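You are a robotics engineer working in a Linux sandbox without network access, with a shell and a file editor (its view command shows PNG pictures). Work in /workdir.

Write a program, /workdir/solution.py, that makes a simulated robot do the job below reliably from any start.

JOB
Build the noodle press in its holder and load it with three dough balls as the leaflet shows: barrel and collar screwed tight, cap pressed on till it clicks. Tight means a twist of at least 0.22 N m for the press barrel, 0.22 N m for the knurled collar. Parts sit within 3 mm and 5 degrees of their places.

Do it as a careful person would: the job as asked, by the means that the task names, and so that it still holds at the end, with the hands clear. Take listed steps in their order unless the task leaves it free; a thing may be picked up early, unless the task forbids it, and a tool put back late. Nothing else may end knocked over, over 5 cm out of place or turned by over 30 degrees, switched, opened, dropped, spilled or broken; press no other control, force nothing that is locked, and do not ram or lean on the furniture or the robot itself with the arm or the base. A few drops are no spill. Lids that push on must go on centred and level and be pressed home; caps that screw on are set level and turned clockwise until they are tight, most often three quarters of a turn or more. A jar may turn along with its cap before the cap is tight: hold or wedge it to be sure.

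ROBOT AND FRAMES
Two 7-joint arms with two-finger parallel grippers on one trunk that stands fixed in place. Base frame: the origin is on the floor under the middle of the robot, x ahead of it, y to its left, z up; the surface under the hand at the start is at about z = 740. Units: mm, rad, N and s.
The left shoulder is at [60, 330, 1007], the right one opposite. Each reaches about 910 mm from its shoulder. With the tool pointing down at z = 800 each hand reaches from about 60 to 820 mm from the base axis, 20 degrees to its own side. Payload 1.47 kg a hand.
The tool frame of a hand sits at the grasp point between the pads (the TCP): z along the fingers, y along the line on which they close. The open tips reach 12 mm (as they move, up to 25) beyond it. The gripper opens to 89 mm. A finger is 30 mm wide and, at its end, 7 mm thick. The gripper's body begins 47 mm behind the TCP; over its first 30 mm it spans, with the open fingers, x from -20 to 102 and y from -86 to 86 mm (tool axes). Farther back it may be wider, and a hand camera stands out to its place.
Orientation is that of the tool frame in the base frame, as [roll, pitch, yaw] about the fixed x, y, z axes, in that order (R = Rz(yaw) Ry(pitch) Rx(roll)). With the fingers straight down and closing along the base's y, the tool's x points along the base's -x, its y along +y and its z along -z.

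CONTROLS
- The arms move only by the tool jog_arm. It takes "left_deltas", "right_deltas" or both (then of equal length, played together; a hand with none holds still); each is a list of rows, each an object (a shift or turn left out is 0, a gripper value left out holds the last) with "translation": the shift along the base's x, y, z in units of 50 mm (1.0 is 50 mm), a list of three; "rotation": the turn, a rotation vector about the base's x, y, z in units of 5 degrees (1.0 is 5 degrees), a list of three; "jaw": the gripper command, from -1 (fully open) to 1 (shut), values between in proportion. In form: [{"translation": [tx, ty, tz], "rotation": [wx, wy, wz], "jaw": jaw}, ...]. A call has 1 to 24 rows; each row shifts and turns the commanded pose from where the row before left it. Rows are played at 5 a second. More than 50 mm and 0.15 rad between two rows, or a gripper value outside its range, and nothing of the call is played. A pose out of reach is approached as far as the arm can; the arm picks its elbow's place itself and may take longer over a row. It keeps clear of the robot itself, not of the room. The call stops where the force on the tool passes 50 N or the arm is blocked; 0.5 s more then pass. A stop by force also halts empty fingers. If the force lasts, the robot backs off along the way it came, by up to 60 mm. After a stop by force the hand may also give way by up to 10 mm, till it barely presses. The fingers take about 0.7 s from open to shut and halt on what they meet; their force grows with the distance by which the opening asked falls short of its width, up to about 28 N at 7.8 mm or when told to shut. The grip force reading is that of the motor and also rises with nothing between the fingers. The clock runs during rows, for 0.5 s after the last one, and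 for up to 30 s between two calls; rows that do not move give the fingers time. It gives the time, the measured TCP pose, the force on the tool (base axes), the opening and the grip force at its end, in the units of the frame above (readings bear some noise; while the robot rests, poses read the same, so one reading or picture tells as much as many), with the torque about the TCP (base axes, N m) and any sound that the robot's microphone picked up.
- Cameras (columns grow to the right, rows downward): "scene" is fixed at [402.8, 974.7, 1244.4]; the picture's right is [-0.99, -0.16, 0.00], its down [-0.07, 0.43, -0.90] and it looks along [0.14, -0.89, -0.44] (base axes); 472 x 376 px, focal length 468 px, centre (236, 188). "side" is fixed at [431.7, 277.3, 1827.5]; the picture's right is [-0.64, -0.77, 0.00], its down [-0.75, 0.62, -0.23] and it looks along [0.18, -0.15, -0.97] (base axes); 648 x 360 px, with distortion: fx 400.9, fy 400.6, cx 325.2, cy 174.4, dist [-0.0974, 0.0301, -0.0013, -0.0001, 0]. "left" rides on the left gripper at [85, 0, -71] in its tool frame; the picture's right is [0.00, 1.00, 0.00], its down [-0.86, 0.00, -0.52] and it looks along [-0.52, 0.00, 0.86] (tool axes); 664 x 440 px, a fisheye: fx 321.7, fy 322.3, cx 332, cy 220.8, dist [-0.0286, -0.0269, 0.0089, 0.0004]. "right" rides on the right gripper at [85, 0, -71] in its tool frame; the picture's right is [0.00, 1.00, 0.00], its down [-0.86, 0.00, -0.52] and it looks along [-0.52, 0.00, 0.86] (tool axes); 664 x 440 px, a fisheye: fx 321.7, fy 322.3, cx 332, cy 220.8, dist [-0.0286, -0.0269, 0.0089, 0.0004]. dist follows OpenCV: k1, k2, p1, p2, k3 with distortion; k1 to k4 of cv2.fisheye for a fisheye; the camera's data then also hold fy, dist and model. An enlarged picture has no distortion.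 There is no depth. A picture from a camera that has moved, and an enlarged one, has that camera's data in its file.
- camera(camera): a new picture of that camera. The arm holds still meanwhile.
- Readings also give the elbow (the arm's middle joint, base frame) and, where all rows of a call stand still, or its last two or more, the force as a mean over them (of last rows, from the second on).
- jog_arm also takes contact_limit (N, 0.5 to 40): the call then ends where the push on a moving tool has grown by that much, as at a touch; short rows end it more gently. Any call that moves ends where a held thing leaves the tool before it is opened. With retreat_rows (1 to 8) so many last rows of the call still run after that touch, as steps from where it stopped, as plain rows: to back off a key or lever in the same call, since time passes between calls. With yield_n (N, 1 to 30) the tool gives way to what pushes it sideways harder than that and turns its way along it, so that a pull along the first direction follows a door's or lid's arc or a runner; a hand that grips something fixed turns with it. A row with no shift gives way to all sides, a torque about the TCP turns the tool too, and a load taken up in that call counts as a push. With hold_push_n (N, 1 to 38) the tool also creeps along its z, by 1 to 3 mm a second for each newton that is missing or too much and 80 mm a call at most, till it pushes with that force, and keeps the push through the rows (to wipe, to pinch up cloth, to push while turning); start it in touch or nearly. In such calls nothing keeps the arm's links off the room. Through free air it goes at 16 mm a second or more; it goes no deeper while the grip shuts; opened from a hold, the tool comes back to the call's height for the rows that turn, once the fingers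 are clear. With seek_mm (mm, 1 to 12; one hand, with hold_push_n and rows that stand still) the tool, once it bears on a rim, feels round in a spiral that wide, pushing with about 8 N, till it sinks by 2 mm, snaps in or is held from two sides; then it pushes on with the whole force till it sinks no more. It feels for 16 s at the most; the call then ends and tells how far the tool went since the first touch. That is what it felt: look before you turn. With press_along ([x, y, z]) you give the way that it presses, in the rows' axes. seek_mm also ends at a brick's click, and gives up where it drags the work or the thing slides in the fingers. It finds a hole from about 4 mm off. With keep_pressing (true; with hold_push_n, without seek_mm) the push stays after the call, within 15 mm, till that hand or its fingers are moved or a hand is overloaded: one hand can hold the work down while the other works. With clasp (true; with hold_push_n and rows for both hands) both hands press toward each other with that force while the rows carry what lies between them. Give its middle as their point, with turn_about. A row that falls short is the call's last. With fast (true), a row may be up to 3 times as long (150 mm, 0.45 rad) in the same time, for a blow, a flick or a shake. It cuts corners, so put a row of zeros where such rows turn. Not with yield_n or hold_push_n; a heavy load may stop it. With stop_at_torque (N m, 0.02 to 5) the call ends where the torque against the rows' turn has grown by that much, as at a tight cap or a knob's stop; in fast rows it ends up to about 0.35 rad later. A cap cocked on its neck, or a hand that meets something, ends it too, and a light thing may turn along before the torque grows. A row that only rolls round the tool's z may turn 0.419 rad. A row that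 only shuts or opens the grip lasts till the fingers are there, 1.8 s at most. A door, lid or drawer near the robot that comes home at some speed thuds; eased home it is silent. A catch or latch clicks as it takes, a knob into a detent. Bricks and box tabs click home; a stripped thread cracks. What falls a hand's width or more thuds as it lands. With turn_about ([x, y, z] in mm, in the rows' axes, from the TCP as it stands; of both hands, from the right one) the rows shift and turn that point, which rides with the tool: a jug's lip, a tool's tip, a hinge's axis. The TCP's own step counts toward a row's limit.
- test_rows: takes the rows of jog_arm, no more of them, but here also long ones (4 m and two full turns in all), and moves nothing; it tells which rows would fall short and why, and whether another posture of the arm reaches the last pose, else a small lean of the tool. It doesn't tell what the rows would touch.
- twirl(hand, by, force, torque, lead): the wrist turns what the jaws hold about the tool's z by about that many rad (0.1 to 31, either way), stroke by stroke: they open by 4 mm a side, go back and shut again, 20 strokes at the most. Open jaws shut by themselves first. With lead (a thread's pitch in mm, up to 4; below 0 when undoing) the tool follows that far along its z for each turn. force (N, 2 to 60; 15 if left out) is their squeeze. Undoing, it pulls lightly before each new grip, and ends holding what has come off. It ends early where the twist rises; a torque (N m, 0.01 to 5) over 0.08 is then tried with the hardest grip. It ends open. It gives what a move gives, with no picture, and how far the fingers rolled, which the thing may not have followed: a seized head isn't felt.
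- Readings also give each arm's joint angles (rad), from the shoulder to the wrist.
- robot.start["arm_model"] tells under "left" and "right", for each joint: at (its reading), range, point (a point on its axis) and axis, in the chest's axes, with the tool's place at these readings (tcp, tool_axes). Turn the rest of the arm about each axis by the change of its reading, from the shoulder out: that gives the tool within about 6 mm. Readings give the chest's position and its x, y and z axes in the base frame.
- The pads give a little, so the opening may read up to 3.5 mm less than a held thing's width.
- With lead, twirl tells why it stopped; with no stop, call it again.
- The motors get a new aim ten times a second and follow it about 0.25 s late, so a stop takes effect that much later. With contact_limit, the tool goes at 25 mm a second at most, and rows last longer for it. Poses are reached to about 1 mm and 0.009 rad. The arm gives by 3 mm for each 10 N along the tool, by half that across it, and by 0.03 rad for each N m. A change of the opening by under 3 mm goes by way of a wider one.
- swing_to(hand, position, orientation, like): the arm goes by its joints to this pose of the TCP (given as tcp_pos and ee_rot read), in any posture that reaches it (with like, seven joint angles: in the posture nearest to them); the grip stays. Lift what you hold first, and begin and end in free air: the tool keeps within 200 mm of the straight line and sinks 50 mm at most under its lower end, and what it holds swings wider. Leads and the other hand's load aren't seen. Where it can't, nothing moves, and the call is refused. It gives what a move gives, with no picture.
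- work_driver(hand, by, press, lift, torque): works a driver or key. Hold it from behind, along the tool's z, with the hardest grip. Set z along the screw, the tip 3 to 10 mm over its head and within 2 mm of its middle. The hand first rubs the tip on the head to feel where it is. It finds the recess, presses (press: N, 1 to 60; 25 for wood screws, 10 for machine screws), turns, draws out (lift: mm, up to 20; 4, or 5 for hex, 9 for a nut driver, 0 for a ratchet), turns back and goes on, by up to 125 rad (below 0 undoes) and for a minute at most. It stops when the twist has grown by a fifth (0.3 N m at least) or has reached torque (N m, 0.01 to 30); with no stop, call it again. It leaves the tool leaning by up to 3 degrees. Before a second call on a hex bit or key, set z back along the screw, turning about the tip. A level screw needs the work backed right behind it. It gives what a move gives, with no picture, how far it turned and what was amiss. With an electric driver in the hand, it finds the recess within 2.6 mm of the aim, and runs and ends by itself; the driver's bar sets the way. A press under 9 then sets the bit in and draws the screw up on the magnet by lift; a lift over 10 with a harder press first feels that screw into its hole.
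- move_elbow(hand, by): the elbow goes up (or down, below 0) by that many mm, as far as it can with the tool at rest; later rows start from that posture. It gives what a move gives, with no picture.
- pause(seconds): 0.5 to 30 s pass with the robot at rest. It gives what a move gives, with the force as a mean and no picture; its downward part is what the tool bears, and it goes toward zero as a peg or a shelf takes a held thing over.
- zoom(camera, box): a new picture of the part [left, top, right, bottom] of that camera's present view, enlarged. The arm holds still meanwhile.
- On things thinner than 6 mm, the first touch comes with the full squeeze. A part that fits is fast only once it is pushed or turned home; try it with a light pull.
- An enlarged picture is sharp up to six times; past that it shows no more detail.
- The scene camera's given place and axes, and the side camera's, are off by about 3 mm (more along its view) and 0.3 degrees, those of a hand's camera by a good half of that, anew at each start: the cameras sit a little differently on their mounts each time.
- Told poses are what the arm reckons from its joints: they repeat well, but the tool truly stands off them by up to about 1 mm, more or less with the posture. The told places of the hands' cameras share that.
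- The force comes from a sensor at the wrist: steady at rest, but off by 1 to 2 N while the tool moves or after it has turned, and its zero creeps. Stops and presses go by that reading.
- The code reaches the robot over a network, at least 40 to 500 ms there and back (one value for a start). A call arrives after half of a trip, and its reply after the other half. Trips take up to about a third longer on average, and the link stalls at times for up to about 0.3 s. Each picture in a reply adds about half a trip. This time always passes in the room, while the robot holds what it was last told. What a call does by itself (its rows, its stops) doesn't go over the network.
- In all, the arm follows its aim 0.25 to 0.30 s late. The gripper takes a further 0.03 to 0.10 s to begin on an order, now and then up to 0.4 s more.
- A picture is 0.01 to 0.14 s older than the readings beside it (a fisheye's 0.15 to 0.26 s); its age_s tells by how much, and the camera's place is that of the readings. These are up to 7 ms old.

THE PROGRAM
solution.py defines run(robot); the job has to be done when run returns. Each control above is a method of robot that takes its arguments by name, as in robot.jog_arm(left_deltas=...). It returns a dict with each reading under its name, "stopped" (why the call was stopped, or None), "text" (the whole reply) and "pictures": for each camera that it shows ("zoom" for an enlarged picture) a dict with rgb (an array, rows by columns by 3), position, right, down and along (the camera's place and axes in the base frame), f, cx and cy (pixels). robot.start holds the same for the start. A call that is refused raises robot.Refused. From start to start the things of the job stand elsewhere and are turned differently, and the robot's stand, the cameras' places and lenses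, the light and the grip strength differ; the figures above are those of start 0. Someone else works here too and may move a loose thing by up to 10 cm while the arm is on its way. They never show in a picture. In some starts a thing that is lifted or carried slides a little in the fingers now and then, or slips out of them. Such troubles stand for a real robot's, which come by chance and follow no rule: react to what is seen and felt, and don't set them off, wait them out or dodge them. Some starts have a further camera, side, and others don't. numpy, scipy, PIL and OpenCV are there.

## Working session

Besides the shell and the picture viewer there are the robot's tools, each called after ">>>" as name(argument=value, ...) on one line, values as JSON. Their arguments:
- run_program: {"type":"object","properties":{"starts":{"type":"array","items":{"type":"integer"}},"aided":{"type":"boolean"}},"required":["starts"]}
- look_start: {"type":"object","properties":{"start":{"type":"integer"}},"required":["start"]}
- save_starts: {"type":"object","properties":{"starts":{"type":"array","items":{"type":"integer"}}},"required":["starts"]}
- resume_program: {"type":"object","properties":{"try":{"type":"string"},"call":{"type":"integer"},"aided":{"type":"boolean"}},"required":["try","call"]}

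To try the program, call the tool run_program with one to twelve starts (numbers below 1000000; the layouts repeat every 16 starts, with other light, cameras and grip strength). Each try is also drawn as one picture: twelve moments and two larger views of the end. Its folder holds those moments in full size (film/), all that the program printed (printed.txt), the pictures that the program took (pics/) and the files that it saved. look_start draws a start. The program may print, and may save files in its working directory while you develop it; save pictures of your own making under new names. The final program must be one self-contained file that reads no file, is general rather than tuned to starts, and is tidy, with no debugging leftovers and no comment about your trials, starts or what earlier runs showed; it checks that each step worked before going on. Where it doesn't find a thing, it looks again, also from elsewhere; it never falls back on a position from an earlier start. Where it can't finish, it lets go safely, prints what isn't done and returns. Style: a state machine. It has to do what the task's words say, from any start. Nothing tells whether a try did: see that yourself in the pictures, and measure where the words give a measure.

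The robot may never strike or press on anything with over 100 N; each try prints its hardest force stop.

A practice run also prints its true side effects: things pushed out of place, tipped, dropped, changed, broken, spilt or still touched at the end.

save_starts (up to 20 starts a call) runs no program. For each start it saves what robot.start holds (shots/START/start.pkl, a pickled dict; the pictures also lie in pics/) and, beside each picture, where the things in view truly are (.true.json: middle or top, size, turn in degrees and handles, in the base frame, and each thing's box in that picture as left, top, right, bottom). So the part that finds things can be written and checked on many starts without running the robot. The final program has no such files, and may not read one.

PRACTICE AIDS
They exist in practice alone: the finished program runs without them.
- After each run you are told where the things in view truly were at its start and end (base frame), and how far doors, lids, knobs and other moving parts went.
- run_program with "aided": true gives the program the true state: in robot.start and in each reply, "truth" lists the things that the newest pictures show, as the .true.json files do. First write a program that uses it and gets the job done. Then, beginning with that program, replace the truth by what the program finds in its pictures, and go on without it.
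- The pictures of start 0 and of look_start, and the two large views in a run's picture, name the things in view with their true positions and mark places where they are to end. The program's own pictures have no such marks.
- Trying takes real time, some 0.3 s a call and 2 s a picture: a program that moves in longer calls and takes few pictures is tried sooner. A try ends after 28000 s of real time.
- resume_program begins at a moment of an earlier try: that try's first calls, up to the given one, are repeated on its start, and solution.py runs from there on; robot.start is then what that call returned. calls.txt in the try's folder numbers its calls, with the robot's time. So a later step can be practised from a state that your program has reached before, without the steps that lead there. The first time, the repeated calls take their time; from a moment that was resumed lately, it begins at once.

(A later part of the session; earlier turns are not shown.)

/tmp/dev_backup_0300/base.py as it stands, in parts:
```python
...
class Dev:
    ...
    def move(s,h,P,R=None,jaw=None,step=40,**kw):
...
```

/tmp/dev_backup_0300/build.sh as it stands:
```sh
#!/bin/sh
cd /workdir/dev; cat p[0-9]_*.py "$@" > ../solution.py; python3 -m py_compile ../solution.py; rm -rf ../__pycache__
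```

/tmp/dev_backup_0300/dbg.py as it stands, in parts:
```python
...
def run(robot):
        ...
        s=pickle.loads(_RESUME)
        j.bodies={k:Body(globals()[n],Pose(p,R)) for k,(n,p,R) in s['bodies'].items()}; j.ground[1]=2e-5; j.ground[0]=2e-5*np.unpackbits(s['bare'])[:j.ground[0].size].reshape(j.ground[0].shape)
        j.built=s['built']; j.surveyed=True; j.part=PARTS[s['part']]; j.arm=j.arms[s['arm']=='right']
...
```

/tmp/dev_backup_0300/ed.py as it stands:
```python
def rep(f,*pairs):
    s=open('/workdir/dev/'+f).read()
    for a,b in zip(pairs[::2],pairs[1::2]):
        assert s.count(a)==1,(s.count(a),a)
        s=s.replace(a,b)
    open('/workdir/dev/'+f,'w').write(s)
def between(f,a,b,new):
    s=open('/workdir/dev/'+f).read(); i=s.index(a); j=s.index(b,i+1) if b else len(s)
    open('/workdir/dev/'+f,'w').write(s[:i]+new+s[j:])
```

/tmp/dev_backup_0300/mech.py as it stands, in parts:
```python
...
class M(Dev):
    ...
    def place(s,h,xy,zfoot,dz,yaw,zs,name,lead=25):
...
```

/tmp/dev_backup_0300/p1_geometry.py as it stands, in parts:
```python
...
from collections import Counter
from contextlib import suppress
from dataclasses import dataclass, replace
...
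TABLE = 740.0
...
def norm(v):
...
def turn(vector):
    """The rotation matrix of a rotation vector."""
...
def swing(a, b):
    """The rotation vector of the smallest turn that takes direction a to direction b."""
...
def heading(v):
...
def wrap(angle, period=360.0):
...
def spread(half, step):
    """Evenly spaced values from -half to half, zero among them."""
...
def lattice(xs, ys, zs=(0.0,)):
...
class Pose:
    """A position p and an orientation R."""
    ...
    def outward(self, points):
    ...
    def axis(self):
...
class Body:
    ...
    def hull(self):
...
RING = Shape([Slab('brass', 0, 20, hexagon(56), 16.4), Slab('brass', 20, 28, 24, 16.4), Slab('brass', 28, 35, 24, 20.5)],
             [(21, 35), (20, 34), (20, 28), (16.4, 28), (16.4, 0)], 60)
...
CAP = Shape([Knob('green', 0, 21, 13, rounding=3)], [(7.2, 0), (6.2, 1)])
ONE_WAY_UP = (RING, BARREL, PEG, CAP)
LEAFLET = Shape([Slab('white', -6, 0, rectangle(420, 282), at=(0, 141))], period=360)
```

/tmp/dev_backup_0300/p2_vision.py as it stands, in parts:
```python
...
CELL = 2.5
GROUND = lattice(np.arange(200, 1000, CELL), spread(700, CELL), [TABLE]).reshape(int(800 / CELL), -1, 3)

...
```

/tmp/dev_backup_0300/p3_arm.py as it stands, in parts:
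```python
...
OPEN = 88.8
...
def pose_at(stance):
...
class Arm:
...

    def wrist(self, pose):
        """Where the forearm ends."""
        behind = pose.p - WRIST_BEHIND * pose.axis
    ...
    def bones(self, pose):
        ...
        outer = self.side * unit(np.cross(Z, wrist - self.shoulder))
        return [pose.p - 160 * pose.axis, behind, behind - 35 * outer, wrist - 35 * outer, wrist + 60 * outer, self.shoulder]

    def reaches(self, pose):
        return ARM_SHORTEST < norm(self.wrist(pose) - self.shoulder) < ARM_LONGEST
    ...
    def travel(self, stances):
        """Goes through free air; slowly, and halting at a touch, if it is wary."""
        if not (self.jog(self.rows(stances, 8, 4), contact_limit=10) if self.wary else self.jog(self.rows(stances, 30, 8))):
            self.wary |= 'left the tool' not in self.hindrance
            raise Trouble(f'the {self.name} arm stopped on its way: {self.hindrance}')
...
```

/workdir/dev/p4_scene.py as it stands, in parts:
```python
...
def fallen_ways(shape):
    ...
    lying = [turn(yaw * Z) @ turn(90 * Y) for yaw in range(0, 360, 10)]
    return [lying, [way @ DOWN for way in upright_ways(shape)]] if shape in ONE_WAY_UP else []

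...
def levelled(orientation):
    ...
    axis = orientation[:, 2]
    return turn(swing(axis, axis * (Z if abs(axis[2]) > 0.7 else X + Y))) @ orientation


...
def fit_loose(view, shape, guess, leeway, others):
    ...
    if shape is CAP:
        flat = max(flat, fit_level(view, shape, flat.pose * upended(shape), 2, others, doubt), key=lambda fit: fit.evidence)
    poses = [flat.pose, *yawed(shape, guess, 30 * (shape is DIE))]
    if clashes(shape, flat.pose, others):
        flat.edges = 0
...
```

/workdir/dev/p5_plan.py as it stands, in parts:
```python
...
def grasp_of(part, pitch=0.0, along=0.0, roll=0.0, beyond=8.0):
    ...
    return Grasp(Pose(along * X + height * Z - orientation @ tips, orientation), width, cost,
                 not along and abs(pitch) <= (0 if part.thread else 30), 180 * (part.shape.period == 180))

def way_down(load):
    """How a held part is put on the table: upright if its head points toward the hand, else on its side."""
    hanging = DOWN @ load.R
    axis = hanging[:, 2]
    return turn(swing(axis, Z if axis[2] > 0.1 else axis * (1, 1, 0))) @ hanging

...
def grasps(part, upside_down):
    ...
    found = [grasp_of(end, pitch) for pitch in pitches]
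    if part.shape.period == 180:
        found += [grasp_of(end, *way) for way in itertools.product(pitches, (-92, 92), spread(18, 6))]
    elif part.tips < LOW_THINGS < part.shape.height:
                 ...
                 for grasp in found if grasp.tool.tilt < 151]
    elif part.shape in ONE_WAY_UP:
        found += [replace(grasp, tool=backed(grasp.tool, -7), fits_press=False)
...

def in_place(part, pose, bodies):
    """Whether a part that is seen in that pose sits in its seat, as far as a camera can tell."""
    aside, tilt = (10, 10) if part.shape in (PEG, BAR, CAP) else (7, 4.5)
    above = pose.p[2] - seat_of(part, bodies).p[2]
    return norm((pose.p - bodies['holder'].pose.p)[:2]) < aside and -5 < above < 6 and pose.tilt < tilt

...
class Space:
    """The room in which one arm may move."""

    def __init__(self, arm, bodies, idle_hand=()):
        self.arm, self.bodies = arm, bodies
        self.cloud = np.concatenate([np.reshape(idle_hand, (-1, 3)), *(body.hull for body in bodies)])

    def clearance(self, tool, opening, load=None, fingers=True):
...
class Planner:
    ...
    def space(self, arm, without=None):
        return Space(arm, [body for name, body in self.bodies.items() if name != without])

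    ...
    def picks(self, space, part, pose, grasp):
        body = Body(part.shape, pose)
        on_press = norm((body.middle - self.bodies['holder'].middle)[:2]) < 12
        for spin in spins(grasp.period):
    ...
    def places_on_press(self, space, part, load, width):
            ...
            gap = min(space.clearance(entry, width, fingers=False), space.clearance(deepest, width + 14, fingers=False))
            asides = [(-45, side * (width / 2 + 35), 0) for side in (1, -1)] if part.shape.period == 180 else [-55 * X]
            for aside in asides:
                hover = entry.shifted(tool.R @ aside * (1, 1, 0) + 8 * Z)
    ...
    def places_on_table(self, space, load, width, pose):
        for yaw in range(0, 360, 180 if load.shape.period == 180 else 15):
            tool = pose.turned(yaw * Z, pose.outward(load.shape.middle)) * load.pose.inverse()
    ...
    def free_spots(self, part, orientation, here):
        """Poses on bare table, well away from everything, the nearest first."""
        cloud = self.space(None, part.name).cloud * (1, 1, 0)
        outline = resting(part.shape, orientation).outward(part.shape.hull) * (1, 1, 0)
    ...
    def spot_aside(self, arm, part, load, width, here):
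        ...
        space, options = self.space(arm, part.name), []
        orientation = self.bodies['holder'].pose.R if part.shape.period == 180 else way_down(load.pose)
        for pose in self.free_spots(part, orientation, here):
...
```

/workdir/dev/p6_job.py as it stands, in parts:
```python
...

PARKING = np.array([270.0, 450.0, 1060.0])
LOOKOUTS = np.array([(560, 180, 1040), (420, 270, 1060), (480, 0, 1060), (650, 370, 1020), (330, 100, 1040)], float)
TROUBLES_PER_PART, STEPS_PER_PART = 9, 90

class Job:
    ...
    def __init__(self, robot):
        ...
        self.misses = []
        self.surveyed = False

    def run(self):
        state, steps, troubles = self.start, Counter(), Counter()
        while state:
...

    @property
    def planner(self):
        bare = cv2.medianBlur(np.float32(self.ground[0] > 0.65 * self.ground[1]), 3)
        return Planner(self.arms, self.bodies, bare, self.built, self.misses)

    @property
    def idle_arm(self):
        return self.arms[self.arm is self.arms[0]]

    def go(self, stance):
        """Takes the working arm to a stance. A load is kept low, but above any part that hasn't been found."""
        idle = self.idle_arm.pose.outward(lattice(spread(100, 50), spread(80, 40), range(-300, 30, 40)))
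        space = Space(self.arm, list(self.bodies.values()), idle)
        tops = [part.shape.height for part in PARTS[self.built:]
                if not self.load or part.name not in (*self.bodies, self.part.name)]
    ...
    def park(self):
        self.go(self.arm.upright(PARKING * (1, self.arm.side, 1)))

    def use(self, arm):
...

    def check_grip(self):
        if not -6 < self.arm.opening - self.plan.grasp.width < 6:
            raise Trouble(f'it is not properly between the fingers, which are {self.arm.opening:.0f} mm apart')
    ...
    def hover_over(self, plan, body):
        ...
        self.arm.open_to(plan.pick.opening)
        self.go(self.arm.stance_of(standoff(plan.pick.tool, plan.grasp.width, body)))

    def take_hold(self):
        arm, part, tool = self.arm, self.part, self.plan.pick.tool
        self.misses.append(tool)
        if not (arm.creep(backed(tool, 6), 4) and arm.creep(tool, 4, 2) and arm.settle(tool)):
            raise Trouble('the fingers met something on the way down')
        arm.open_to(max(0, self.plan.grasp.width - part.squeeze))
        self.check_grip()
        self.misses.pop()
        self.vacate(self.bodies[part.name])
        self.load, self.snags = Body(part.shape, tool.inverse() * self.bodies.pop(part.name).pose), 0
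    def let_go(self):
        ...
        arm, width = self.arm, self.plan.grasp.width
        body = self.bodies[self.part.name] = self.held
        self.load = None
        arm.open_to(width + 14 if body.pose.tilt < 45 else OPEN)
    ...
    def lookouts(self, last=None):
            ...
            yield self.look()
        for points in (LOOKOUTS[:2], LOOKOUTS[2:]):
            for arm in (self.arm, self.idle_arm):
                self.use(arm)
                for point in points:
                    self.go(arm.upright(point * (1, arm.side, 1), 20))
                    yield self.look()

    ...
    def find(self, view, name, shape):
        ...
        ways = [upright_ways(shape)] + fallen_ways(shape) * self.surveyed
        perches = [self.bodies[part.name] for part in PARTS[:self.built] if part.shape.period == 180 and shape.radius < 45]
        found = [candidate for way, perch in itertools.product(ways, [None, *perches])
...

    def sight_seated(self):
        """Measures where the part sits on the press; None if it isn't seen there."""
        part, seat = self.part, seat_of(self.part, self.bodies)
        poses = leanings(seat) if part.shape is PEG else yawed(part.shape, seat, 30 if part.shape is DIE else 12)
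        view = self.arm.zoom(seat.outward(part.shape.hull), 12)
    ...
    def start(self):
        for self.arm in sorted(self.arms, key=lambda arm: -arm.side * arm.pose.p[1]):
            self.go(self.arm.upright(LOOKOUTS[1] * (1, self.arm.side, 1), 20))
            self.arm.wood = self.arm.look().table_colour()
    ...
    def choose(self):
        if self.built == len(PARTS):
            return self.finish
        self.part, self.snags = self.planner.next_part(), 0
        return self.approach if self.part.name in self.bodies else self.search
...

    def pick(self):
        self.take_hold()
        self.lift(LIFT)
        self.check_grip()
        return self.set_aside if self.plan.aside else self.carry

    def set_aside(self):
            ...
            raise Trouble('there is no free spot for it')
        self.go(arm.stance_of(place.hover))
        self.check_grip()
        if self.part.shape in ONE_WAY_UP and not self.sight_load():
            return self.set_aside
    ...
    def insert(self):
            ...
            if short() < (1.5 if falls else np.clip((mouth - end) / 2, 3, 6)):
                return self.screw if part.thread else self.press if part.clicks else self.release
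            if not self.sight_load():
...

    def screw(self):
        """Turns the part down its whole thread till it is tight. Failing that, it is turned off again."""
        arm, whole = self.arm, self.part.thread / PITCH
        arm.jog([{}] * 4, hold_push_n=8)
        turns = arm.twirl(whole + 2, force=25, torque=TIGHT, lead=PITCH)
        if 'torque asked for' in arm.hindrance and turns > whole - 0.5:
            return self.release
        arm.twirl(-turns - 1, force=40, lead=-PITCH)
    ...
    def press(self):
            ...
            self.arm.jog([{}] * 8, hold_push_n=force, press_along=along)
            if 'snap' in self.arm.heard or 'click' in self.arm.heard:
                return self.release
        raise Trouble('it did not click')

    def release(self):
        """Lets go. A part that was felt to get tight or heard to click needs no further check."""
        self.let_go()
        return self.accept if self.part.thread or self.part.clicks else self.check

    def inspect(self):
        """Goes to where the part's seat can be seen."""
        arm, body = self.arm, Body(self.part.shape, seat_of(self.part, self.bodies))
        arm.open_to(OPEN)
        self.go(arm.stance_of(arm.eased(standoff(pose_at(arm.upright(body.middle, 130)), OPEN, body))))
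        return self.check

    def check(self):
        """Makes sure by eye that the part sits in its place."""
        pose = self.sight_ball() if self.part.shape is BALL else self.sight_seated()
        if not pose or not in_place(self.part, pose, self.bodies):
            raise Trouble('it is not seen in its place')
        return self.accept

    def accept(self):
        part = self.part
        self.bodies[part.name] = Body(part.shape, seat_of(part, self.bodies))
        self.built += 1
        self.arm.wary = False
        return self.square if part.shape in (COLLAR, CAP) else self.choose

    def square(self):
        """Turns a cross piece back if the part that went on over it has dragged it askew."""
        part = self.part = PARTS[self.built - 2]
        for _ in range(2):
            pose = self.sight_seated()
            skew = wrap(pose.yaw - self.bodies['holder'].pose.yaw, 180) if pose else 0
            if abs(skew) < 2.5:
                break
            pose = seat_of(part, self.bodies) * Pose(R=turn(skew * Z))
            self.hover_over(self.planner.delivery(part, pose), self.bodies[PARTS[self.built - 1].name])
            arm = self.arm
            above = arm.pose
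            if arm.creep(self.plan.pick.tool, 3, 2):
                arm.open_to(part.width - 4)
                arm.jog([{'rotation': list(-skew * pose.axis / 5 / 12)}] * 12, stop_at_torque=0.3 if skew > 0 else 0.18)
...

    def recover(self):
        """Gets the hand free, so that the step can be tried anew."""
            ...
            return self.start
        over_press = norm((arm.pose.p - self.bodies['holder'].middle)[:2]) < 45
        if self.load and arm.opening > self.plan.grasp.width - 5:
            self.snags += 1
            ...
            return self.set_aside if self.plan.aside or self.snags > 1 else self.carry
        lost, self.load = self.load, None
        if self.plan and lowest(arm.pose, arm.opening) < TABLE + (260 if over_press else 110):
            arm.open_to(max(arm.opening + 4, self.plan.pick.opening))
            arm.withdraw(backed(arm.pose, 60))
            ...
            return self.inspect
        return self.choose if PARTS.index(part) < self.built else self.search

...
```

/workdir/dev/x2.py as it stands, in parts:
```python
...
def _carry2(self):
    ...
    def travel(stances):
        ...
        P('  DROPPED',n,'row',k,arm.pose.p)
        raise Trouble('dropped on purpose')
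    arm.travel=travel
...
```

View /workdir/pics/m1.png

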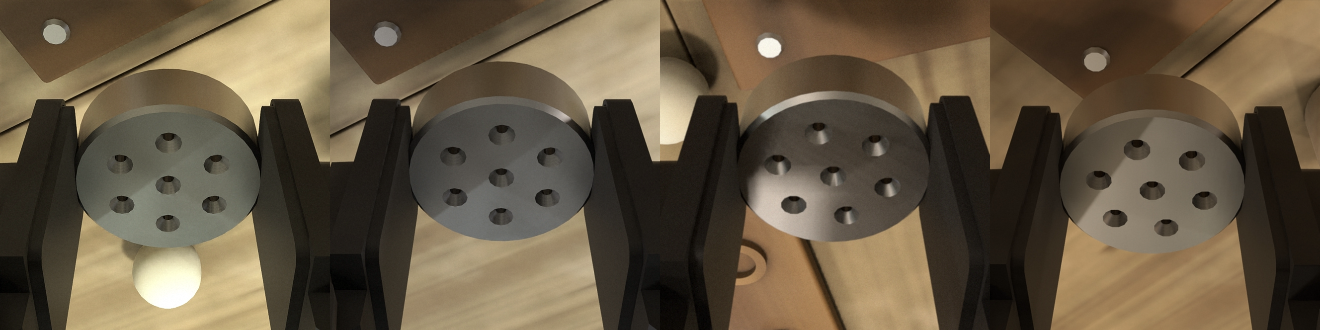

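```bash
cd /workdir/dev; python3 - <<'E'
from ed import *
rep('p1_geometry.py','ONE_WAY_UP = (RING, BARREL, PEG, CAP)\n','',
"period=360)\n","period=360)\nHEADED = (RING, BARREL, PEG, CAP)           # their two ends look different\nTOPPLING = (*HEADED, DIE, COLLAR)           # they can come to rest on their sides\nCROSS_PIECES = (YOKE, BAR)\n")
rep('p2_vision.py',"GROUND = lattice(np.arange(200, 1000, CELL), spread(700, CELL), [TABLE]).reshape(int(800 / CELL), -1, 3)",
"GROUND = lattice(np.arange(150, 1000, CELL), spread(700, CELL), [TABLE]).reshape(int(850 / CELL), -1, 3)")
rep('p3_arm.py','''    def wrist(self, pose):
''','''    @property
    def parking(self):
        return self.upright(np.array([270.0, 450.0 * self.side, 1060.0]))

    def wrist(self, pose):
''',
'''        return [pose.p - 160 * pose.axis, behind, behind - 35 * outer, wrist - 35 * outer, wrist + 60 * outer, self.shoulder]
''','''        return [pose.p - 160 * pose.axis, behind, behind - 35 * outer, wrist - 35 * outer, wrist + 60 * outer,
                self.shoulder]
''',
'''        if not (self.jog(self.rows(stances, 8, 4), contact_limit=10) if self.wary else self.jog(self.rows(stances, 30, 8))):
''','''        free = self.jog(self.rows(stances, 8, 4), contact_limit=10) if self.wary else self.jog(self.rows(stances, 30, 8))
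        if not free:
''')
rep('p4_scene.py',"    return [lying, [way @ DOWN for way in upright_ways(shape)]] if shape in ONE_WAY_UP else []",
"    return [lying] * (shape in TOPPLING) + [[way @ DOWN for way in upright_ways(shape)]] * (shape in HEADED)",
'''    return turn(swing(axis, axis * (Z if abs(axis[2]) > 0.7 else X + Y))) @ orientation
''','''    return turn(swing(axis, axis * Z)) @ orientation if abs(axis[2]) > 0.7 else turn(heading(axis) * Z) @ turn(90 * Y)
''',
"    if clashes(shape, flat.pose, others):","    if level == TABLE and clashes(shape, flat.pose, others):",
'''        flat = max(flat, fit_level(view, shape, flat.pose * upended(shape), 2, others, doubt), key=lambda fit: fit.evidence)
''','''        flipped = fit_level(view, shape, flat.pose * upended(shape), 2, others, doubt)
        flat = max(flat, flipped, key=lambda fit: fit.evidence)
''')
rep('p5_plan.py',
'''    """How a held part is put on the table: upright if its head points toward the hand, else on its side."""
''','''    """How a held part is put on the table: on its side if its head slants away from the hand, else on end."""
''',
"    return turn(swing(axis, Z if axis[2] > 0.1 else axis * (1, 1, 0))) @ hanging","    return turn(swing(axis, axis * (X + Y if -0.93 < axis[2] < 0.1 else Z))) @ hanging",
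"    elif part.shape in ONE_WAY_UP:","    elif part.shape in TOPPLING:",
"    if part.shape.period == 180:\n        found","    if part.shape in CROSS_PIECES:\n        found",
"180 * (part.shape.period == 180)","180 * (part.shape in CROSS_PIECES)",
'''def in_place(part, pose, bodies):
    """Whether a part that is seen in that pose sits in its seat, as far as a camera can tell."""
''','''def off_axis(point, bodies):
    """How far a point is from the axis of the press."""
    return norm((point - bodies['holder'].pose.p)[:2])


def in_place(part, pose, bodies):
    """Whether a part that is seen in that pose is done with. No camera can tell that of one that must be fastened."""
''',
"    return norm((pose.p - bodies['holder'].pose.p)[:2]) < aside and -5 < above < 6 and pose.tilt < tilt",
"    return off_axis(pose.p, bodies) < aside and -5 < above < 6 and pose.tilt < tilt and not (part.thread or part.clicks)",
'''    """The room in which one arm may move."""

    def __init__(self, arm, bodies, idle_hand=()):
        self.arm, self.bodies = arm, bodies
        self.cloud = np.concatenate([np.reshape(idle_hand, (-1, 3)), *(body.hull for body in bodies)])
''','''    """The room in which one arm may move while the tool of the other is at the pose `idle`."""

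    def __init__(self, arm, bodies, idle):
        idle_hand = idle.outward(lattice(spread(100, 50), spread(80, 40), range(-300, 30, 40)))
        self.arm, self.cloud = arm, np.concatenate([idle_hand, *(body.hull for body in bodies)])
''',
"        return Space(arm, [body for name, body in self.bodies.items() if name != without])",
"        idle = self.arms[arm is self.arms[0]]\n        return Space(arm, [body for name, body in self.bodies.items() if name != without], pose_at(idle.parking))",
"        on_press = norm((body.middle - self.bodies['holder'].middle)[:2]) < 12","        on_press = off_axis(body.middle, self.bodies) < 12",
"            asides = [(-45, side * (width / 2 + 35), 0) for side in (1, -1)] if part.shape.period == 180 else [-55 * X]\n            for aside in asides:",
"            for aside in lattice([-45], [width / 2 + 35, -width / 2 - 35]) if part.shape in CROSS_PIECES else [-55 * X]:",
"180 if load.shape.period == 180 else 15","180 if load.shape in CROSS_PIECES else 15",
"        cloud = self.space(None, part.name).cloud * (1, 1, 0)","        cloud = np.concatenate([body.hull for name, body in self.bodies.items() if name != part.name]) * (1, 1, 0)",
".pose.R if part.shape.period == 180 else way_down",".pose.R if part.shape in CROSS_PIECES else way_down")
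rep('p1_geometry.py','from contextlib import suppress','from contextlib import contextmanager, suppress')
rep('p6_job.py',
'''PARKING = np.array([270.0, 450.0, 1060.0])
LOOKOUTS = np.array([(560, 180, 1040), (420, 270, 1060), (480, 0, 1060), (650, 370, 1020), (330, 100, 1040)], float)
''','''# Places of the left hand to look from, as x, y, z and the twist of its wrist. The right hand has them mirrored.
LOOKOUTS = [(560, 180, 1040, 20), (420, 270, 1060, 20), (480, 0, 1060, 20), (650, 370, 1020, 20), (330, 100, 1040, 20),
            (300, 400, 1040, 170)]
''',
"        self.surveyed = False\n\n    def run","        self.surveyed = False\n        self.jolted = False                 # whether a cross piece on the press may have been turned\n\n    def run",
'''        idle = self.idle_arm.pose.outward(lattice(spread(100, 50), spread(80, 40), range(-300, 30, 40)))
        space = Space(self.arm, list(self.bodies.values()), idle)
''','''        space = Space(self.arm, self.bodies.values(), self.idle_arm.pose)
''',
'''        self.go(self.arm.upright(PARKING * (1, self.arm.side, 1)))
''','''        self.go(self.arm.parking)

    def go_to_lookout(self, x, y, z, twist):
        self.go(self.arm.upright(np.array([x, y * self.arm.side, z]), twist))

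    @contextmanager
    def attempt(self, tool):
        """Notes a tool pose as one to avoid if what is tried with it fails."""
        self.misses.append(tool)
        yield
        self.misses.pop()
''',
'''    def check_grip(self):
''','''    @property
    def placed(self):
        return PARTS[:self.built]

    @property
    def over_press(self):
        return off_axis(self.arm.pose.p, self.bodies) < 45

    def check_grip(self):
''',
'''        self.go(self.arm.stance_of(standoff(plan.pick.tool, plan.grasp.width, body)))
''','''        with self.attempt(plan.pick.tool):
            self.go(self.arm.stance_of(standoff(plan.pick.tool, plan.grasp.width, body)))

    def face_seat(self):
        """Brings the hand to where it sees the part's seat."""
        arm, seated = self.arm, Body(self.part.shape, seat_of(self.part, self.bodies))
        top = max([seated] + [self.bodies[part.name] for part in self.placed], key=lambda body: body.hull[:, 2].max())
        arm.open_to(OPEN)
        self.go(arm.stance_of(arm.eased(standoff(pose_at(arm.upright(seated.middle, 130)), OPEN, top))))
''',
'''        self.misses.append(tool)
        if not (arm.creep(backed(tool, 6), 4) and arm.creep(tool, 4, 2) and arm.settle(tool)):
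            raise Trouble('the fingers met something on the way down')
        arm.open_to(max(0, self.plan.grasp.width - part.squeeze))
        self.check_grip()
        self.misses.pop()
''','''        with self.attempt(tool):
            if not (arm.creep(backed(tool, 6), 4) and arm.creep(tool, 4, 2) and arm.settle(tool)):
                raise Trouble('the fingers met something on the way down')
            arm.open_to(max(0, self.plan.grasp.width - part.squeeze))
            self.check_grip()
''',
"        body = self.bodies[self.part.name] = self.held\n","        body = self.bodies.setdefault(self.part.name, self.held)\n",
'''        for points in (LOOKOUTS[:2], LOOKOUTS[2:]):
            for arm in (self.arm, self.idle_arm):
                self.use(arm)
                for point in points:
                    self.go(arm.upright(point * (1, arm.side, 1), 20))
''','''        for lookouts in (LOOKOUTS[:2], LOOKOUTS[2:]):
            for arm in (self.arm, self.idle_arm):
                self.use(arm)
                for lookout in lookouts:
                    self.go_to_lookout(*lookout)
''',
"for part in PARTS[:self.built] if part.shape.period == 180 and shape.radius < 45]","for part in self.placed if part.shape in CROSS_PIECES and shape.radius < 45]",
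'''    def sight_seated(self):
        """Measures where the part sits on the press; None if it isn't seen there."""
''','''    def sight_seated(self, skew=12):
        """Measures where the part sits on the press, turned by up to that angle; None if it isn't seen there."""
''',"30 if part.shape is DIE else 12)","30 if part.shape is DIE else skew)",
"            self.go(self.arm.upright(LOOKOUTS[1] * (1, self.arm.side, 1), 20))","            self.go_to_lookout(*LOOKOUTS[1])",
'''    def pick(self):
        self.take_hold()
''','''    def pick(self):
        """Takes the part up, unless it already sits on its thread."""
        self.take_hold()
        if self.part.thread and off_axis(self.held.middle, self.bodies) < 4 and well_held(self.part, self.load):
            return self.engage
''',
'''        self.go(arm.stance_of(place.hover))
        self.check_grip()
        if self.part.shape in ONE_WAY_UP and''','''        with self.attempt(place.tool):
            self.go(arm.stance_of(place.hover))
        self.check_grip()
        if self.part.shape in TOPPLING and''',
"return self.screw if part.thread else self.press","return self.engage if part.thread else self.press",
'''    def screw(self):
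''','''    def engage(self):
        """Presses the part onto its thread. The collar looks alike both ways up, but only one way does it bear there."""
        self.arm.jog([{}] * 4, hold_push_n=8)
        above = self.held.pose.p[2] - seat_of(self.part, self.bodies).p[2]
        if self.part.shape is COLLAR and above < self.part.thread / 2:
            self.load = Body(COLLAR, self.load.pose * upended(COLLAR))
            raise Trouble('it slides over its thread and has to be turned over')
        return self.screw

    def screw(self):
''',
"        arm.jog([{}] * 4, hold_push_n=8)\n        turns","        turns",
"turns > whole - 0.5:\n            return self.release","turns > whole - 0.5:\n            return self.accept",
"in self.arm.heard:\n                return self.release","in self.arm.heard:\n                return self.accept",
'''        if self.built == len(PARTS):
            return self.finish
''','''        if self.jolted:
            return self.square
        if self.built == len(PARTS):
            return self.finish
''',
'''        over_press = norm((arm.pose.p - self.bodies['holder'].middle)[:2]) < 45
''','''        over_press = self.over_press
''',
"        lost, self.load = self.load, None\n","        lost, self.load = self.load, None\n        self.jolted |= lost is not None\n",
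"self.choose if PARTS.index(part) < self.built else self.search","self.choose if part in self.placed else self.search")
between('p6_job.py','    def release(self):','    def recover(self):','''    def release(self):
        self.let_go()
        return self.choose if self.part in self.placed else self.check

    def inspect(self):
        self.face_seat()
        return self.check

    def check(self):
        """Makes sure by eye that the part sits in its place."""
        pose = self.sight_ball() if self.part.shape is BALL else self.sight_seated()
        if not pose:
            raise Trouble('it is not seen in its place')
        self.bodies[self.part.name] = Body(self.part.shape, pose)
        if not in_place(self.part, pose, self.bodies):
            raise Trouble('it does not sit on the press as it should')
        return self.accept

    def accept(self):
        """Counts the part as done: it was seen in its place, felt to get tight or heard to click."""
        part = self.part
        self.bodies[part.name] = Body(part.shape, seat_of(part, self.bodies))
        self.built += 1
        self.arm.wary, self.jolted = False, part.shape in (COLLAR, CAP)
        return self.release if self.load else self.choose

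    def square(self):
        """Turns the topmost cross piece back if it has been dragged or knocked askew."""
        self.jolted = False
        for part in [part for part in self.placed if part.shape in CROSS_PIECES][-1:] * 3:
            self.part, seat = part, seat_of(part, self.bodies)
            if not self.over_press:
                self.face_seat()
            pose = self.sight_seated() or self.sight_seated(90) or seat
            skew = wrap(pose.yaw - seat.yaw, 180)
            body = self.bodies[part.name] = Body(part.shape, seat * Pose(R=turn(skew * Z)))
            if abs(skew) < 2.5:
                break
            self.hover_over(least(self.planner.ways_to_take(part, body.pose, False), None), body)
            arm, above = self.arm, self.arm.pose
            if arm.creep(self.plan.pick.tool, 3, 2):
                arm.open_to(self.plan.grasp.width - 4)
                arm.jog([{'rotation': list(-skew * seat.axis / 5 / 12)}] * 12, turn_about=list(seat.p - arm.pose.p),
                        stop_at_torque=0.3 if skew > 0 else 0.18)
                arm.open_to(self.plan.pick.opening)
                body.pose = seat
            arm.withdraw(backed(arm.pose, norm(above.p - self.plan.pick.tool.p)))
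        return self.choose

''')
E
cat > x3.py <<'E'

# ---- test: lay the collar down flipped without the program knowing
_done=[]
_ch=Job.choose
def _choose2(self):
    b=self.bodies.get('collar')
    if self.built==5 and b and not _done:
        _done.append(1); b.pose=b.pose*upended(COLLAR)
    return _ch(self)
Job.choose=_choose2
E
grep -n "accept yoke" ../runs/032_start18/out.txt; ls ../runs/032_start18/s*.pkl | tr '\n' ' '
```

```text
119:[172 t=452 cpu=45] accept yoke
../runs/032_start18/s106.pkl ../runs/032_start18/s127.pkl ../runs/032_start18/s151.pkl ../runs/032_start18/s172.pkl ../runs/032_start18/s205.pkl ../runs/032_start18/s228.pkl ../runs/032_start18/s251.pkl ../runs/032_start18/s275.pkl ../runs/032_start18/s299.pkl ../runs/032_start18/s322.pkl ../runs/032_start18/s345.pkl ../runs/032_start18/s55.pkl ../runs/032_start18/s79.pkl 
```

```bash
cd /workdir/dev; python3 - <<'E'
from ed import *
rep('dbg.py',"j.ground[0]=2e-5*np.unpackbits(s['bare'])[:j.ground[0].size].reshape(j.ground[0].shape)","_b=np.unpackbits(s['bare']); _w=GROUND.shape[1]; _n=len(_b)//_w; j.ground[0][-_n:]=2e-5*_b[:_n*_w].reshape(_n,_w)")
rep('p6_job.py','''        self.jolted = False
        for part in [part for part in self.placed if part.shape in CROSS_PIECES][-1:] * 3:
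            self.part, seat = part, seat_of(part, self.bodies)
''','''        part = self.part = self.cross_pieces[-1]
        seat, self.jolted = seat_of(part, self.bodies), False
        for _ in range(3):
''',
"        if self.jolted:\n","        if self.jolted and self.cross_pieces:\n",
"for part in self.placed if part.shape in CROSS_PIECES and shape.radius < 45]","for part in self.cross_pieces if shape.radius < 45]",
'''    @property
    def over_press(self):''','''    @property
    def cross_pieces(self):
        return [part for part in self.placed if part.shape in CROSS_PIECES]

    @property
    def over_press(self):''')
E
cat >> x3.py <<'E'
_ap=Job.approach
def _ap2(self): return self.finish if self.built>5 else _ap(self)
Job.approach=_ap2
E
./resume.sh 032_start18 172 x3.py; sed -n '170,176p' ../runs/032_start18/calls.txt
```

```text
170 450.8 s jog_arm
171 452.1 s jog_arm
172 452.5 s zoom
173 455.2 s jog_arm
174 459.2 s jog_arm
175 459.6 s zoom
176 463.3 s jog_arm
```

>>> resume_program(try="032_start18", call=171, aided=true)

```text
start 18: the program ran to its end; ended at 972 s after 185 calls; force stops 0; side effects: none; picture: runs/034_start18/film.png
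truly, at the start (base frame, mm): six-sided die ring middle [544.0, 260.0, 757.0], turned -103.0 degrees; seven-hole die middle [564.0, 183.0, 747.0], turned -63.0 degrees; rubber seal middle [588.0, 400.0, 742.0], turned 96.0 degrees; dark handle yoke middle [769.0, 278.0, 749.0], turned -90.0 degrees; stiff dough ball middle [631.0, -96.0, 754.0], turned -165.0 degrees; stiff dough ball middle [465.0, 112.0, 754.0], turned -91.0 degrees; stiff dough ball middle [474.0, 18.0, 754.0], turned 141.0 degrees; plunger peg middle [534.0, 49.0, 792.0], turned -24.0 degrees; pale plunger bar middle [766.0, -65.0, 748.0], turned -98.0 degrees; press barrel middle [498.0, 455.0, 803.0], turned 132.0 degrees; knurled collar middle [400.0, 52.0, 747.0], turned 11.0 degrees; plunger cap middle [393.0, -59.0, 750.0], turned -34.0 degrees
truly, at the end (base frame, mm): six-sided die ring middle [645.0, 120.0, 771.0], turned -149.0 degrees; seven-hole die middle [645.0, 120.0, 789.0], turned -91.0 degrees; rubber seal middle [644.0, 120.0, 776.0], turned 36.0 degrees; dark handle yoke middle [645.0, 119.0, 880.0], turned -93.0 degrees; stiff dough ball middle [631.0, -96.0, 754.0], turned -165.0 degrees; stiff dough ball middle [465.0, 112.0, 754.0], turned -91.0 degrees; stiff dough ball middle [474.0, 18.0, 754.0], turned 141.0 degrees; plunger peg middle [534.0, 49.0, 792.0], turned -24.0 degrees; pale plunger bar middle [766.0, -65.0, 748.0], turned -98.0 degrees; press barrel middle [645.0, 120.0, 842.0], turned 92.0 degrees; knurled collar middle [645.0, 120.0, 896.0], turned 87.0 degrees; plunger cap middle [393.0, -59.0, 750.0], turned -34.0 degrees
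collar: it slides over its thread and has to be turned over
collar: the left arm stopped on its way: stopped in row 24 (left hand): the held thing left the tool; the commanded pose is now the measured one
collar: it slides over its thread and has to be turned over
The press is built and loaded.
```

```bash
cd /workdir/dev; ./show.sh 034_start18 approach 150 | head -80 | cut -c1-130
```

```text
[2 t=0] approach collar
#0 loose COLLAR [400.0 50.5 747.0] tilt 180.0 yaw -180.0 e 0.88 c 1.00 err [ 0.0 -1.5 0.0] tt 0 yaw 11.0
plan right cost 7.6 grasp 1.6 lean 150 twist 121 open 74 aside
[14 t=486] set_aside collar
#2 freely COLLAR [409.0 239.1 800.6] tilt 89.8 yaw 165.2 e 0.92 c 1.00 err [ 0.0 -0.9 0.6] tt 90 yaw -15.0
18 {'cl': 3} [404.8, 220.8, 771.5] F [-0.2, 0.2, 0.2] w 58.1 touch
#3 loose COLLAR [404.8 241.1 769.1] tilt 90.0 yaw 75.1 e 0.92 c 1.00 err [-0.2 -0.9 0.1] tt 90 yaw -15.0
[22 t=505] approach collar
#4 loose COLLAR [405.0 243.2 769.1] tilt 90.0 yaw 75.1 e 0.92 c 1.00 err [0.0 1.2 0.1] tt 90 yaw -15.0
plan left cost 4.8 grasp 1.6 lean 30 twist 67 open 74 aside
[32 t=531] set_aside collar
#6 freely COLLAR [410.1 240.2 776.1] tilt 0.5 yaw 120.1 e 0.92 c 0.91 err [ 0.1 -0.8 0.1] tt 180 yaw 39.0
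36 {'cl': 3} [412.9, 237.2, 769.3] F [0.1, 0.1, 0.0] w 57.5 touch
#7 loose COLLAR [410.3 240.4 747.0] tilt 0.0 yaw 120.1 e 0.91 c 1.00 err [ 1.3 0.4 -0.0] tt 180 yaw 39.0
[40 t=548] approach collar
#8 loose COLLAR [410.1 240.5 747.0] tilt 0.0 yaw 120.1 e 0.96 c 1.00 err [1.1 0.5 0.0] tt 180 yaw 39.0
plan left cost 0.6 grasp 0.0 lean 0 twist 149 open 74 
#10 freely COLLAR [606.3 157.5 934.1] tilt 0.5 yaw 119.6 e 0.96 c 0.99 err [ 0.3 -0.5 1.1] tt 180 yaw 38.0
#11 level BARREL [645.4 119.7 842.5] tilt 0.0 yaw 89.8 e 0.79 c 0.94 err [ 0.4 -0.3 0.5] tt 0 yaw 95.0
[52 t=570] insert collar
[58 t=584] engage collar
59 {'hold_push_n': 8} [645.9, 119.7, 911.5] F [-2.9, 1.4, 8.2] w 57.5
TROUBLE it slides over its thread and has to be turned over
[59 t=586] recover collar
[60 t=588] set_aside collar
#13 freely COLLAR [490.5 240.7 777.9] tilt 179.8 yaw -44.9 e 0.96 c 1.00 err [ 0.5 -0.3 0.9] tt 180 yaw 53.0
64 {'cl': 3} [491.2, 240.4, 762.6] F [-0.5, 0.1, 0.4] w 57.5 touch
#14 loose COLLAR [491.5 240.6 747.0] tilt 180.0 yaw -45.0 e 0.92 c 1.00 err [ 0.5 -0.4 -0.0] tt 180 yaw 53.0
[68 t=606] approach collar
#15 loose COLLAR [491.3 240.7 747.0] tilt 180.0 yaw -45.0 e 0.91 c 1.00 err [ 0.3 -0.3 -0.0] tt 180 yaw 53.0
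plan left cost 6.0 grasp 1.6 lean 150 twist 142 open 74 aside
[79 t=630] set_aside collar
80 {} [479.1, 300.8, 802.7] F [0.6, -0.3, -0.1] w 0.0 stopped in row 24 (left hand): the held thing left the tool
TROUBLE the left arm stopped on its way: stopped in row 24 (left hand): the held thing left the tool
[80 t=640] recover collar
[82 t=646] search collar
#16 loose COLLAR [512.8 323.6 747.0] tilt 0.0 yaw -0.0 e 0.93 c 1.00 err [ 0.8 -0.4 -0.0] tt 180 yaw 85.0
[84 t=646] square collar
#17 freely YOKE [645.7 120.8 878.7] tilt 1.6 yaw 89.7 e 0.82 c 0.78 err [-0.3 1.8 -1.3] tt 0 yaw -90.0
[88 t=658] approach collar
#18 loose COLLAR [512.1 324.4 747.0] tilt 0.0 yaw 0.0 e 0.94 c 1.00 err [0.1 0.4 0.0] tt 180 yaw 85.0
plan left cost 0.6 grasp 0.0 lean 0 twist 136 open 74 
#20 freely COLLAR [606.9 158.2 933.2] tilt 0.8 yaw 0.0 e 0.95 c 0.99 err [-0.1 0.2 0.2] tt 179 yaw 85.0
#21 level BARREL [645.6 119.8 842.5] tilt 0.0 yaw 89.8 e 0.88 c 0.85 err [ 0.6 -0.2 0.5] tt 0 yaw 95.0
[102 t=684] insert collar
[108 t=698] engage collar
109 {'hold_push_n': 8} [645.8, 119.4, 912.6] F [-3.6, 1.6, 7.9] w 57.5
TROUBLE it slides over its thread and has to be turned over
[109 t=700] recover collar
[110 t=702] set_aside collar
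#23 freely COLLAR [489.1 239.7 777.5] tilt 179.4 yaw -165.0 e 0.95 c 1.00 err [ 0.1 -0.3 0.5] tt 180 yaw 100.0
114 {'cl': 3} [489.6, 240.1, 763.5] F [0.1, 0.2, 0.1] w 57.5 touch
#24 loose COLLAR [489.1 240.0 747.0] tilt 180.0 yaw -165.1 e 0.91 c 1.00 
[118 t=722] approach collar
#25 loose COLLAR [489.4 240.3 747.0] tilt 180.0 yaw -165.1 e 0.90 c 1.00 
plan left cost 7.2 grasp 1.6 lean 150 twist 142 open 74 aside
[129 t=746] set_aside collar
#27 freely COLLAR [449.1 321.2 799.5] tilt 90.6 yaw 179.6 e 0.89 c 0.92 err [-0.9 1.2 -0.5] tt 90 yaw 1.0
133 {'cl': 3} [450.0, 341.2, 772.0] F [0.2, 0.2, 0.3] w 58.1 touch
#28 loose COLLAR [454.3 321.8 769.1] tilt 90.0 yaw 90.2 e 0.94 c 1.00 err [-0.7 0.8 0.1] tt 90 yaw 0.0
[137 t=766] approach collar
#29 loose COLLAR [455.0 320.8 769.1] tilt 90.0 yaw -89.7 e 0.86 c 1.00 err [ 0.0 -0.2 0.1] tt 90 yaw 0.0
plan right cost 6.0 grasp 1.6 lean 30 twist 136 open 74 aside
[147 t=794] set_aside collar
#31 freely COLLAR [448.9 318.5 777.7] tilt 0.2 yaw 105.2 e 0.91 c 0.95 err [-0.1 -0.5 0.7] tt 0 yaw 116.0
152 {'cl': 3} [450.9, 317.0, 769.0] F [-0.1, 0.4, 0.1] w 56.8 touch
#32 loose COLLAR [450.4 321.9 747.0] tilt 0.0 yaw 104.7 e 0.81 c 0.95 err [0.4 0.9 0.0] tt 0 yaw 115.0
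[156 t=813] approach collar
#33 loose COLLAR [450.3 321.2 747.0] tilt 0.0 yaw 104.7 e 0.95 c 1.00 err [0.3 0.2 0.0] tt 0 yaw 115.0
plan left cost 0.6 grasp 0.0 lean 0 twist 151 open 74 
#35 freely COLLAR [607.1 159.3 933.1] tilt 0.6 yaw 90.0 e 0.96 c 1.00 err [0.1 0.3 1.1] tt 0 yaw 101.0
#36 level BARREL [645.3 119.8 842.5] tilt 0.0 yaw 89.8 e 0.81 c 0.84 err [ 0.3 -0.2 0.5] tt 0 yaw 95.0
[168 t=844] insert collar
174 {'cl': 4} [645.4, 120.2, 921.8] F [0.4, -0.5, 0.2] w 56.8 touch
[174 t=857] engage collar
175 {'hold_push_n': 8} [645.4, 120.2, 921.8] F [-2.7, 1.3, 7.5] w 56.8
[175 t=859] screw collar
176 twirl {} [645.4, 120.1, 919.1] F [-0.1, 0.1, 0.1] w 71.7 fingers rolled: 6.283 strokes: 4
177 twirl {} [645.4, 120.7, 916.1] F [0.0, -0.1, 0.0] w 71.7 fingers rolled: 6.283 strokes: 4
178 twirl {} [645.6, 120.9, 915.0] F [-0.1, 0.2, 0.3] w 71.7 fingers rolled: 6.283 strokes: 4
```

```bash
cd /workdir/dev; sed -i "s/raise Trouble('dropped on purpose')/raise Trouble('D')/" x2.py; ./build.sh dbg.py x2.py
```

```text
(no output)
```

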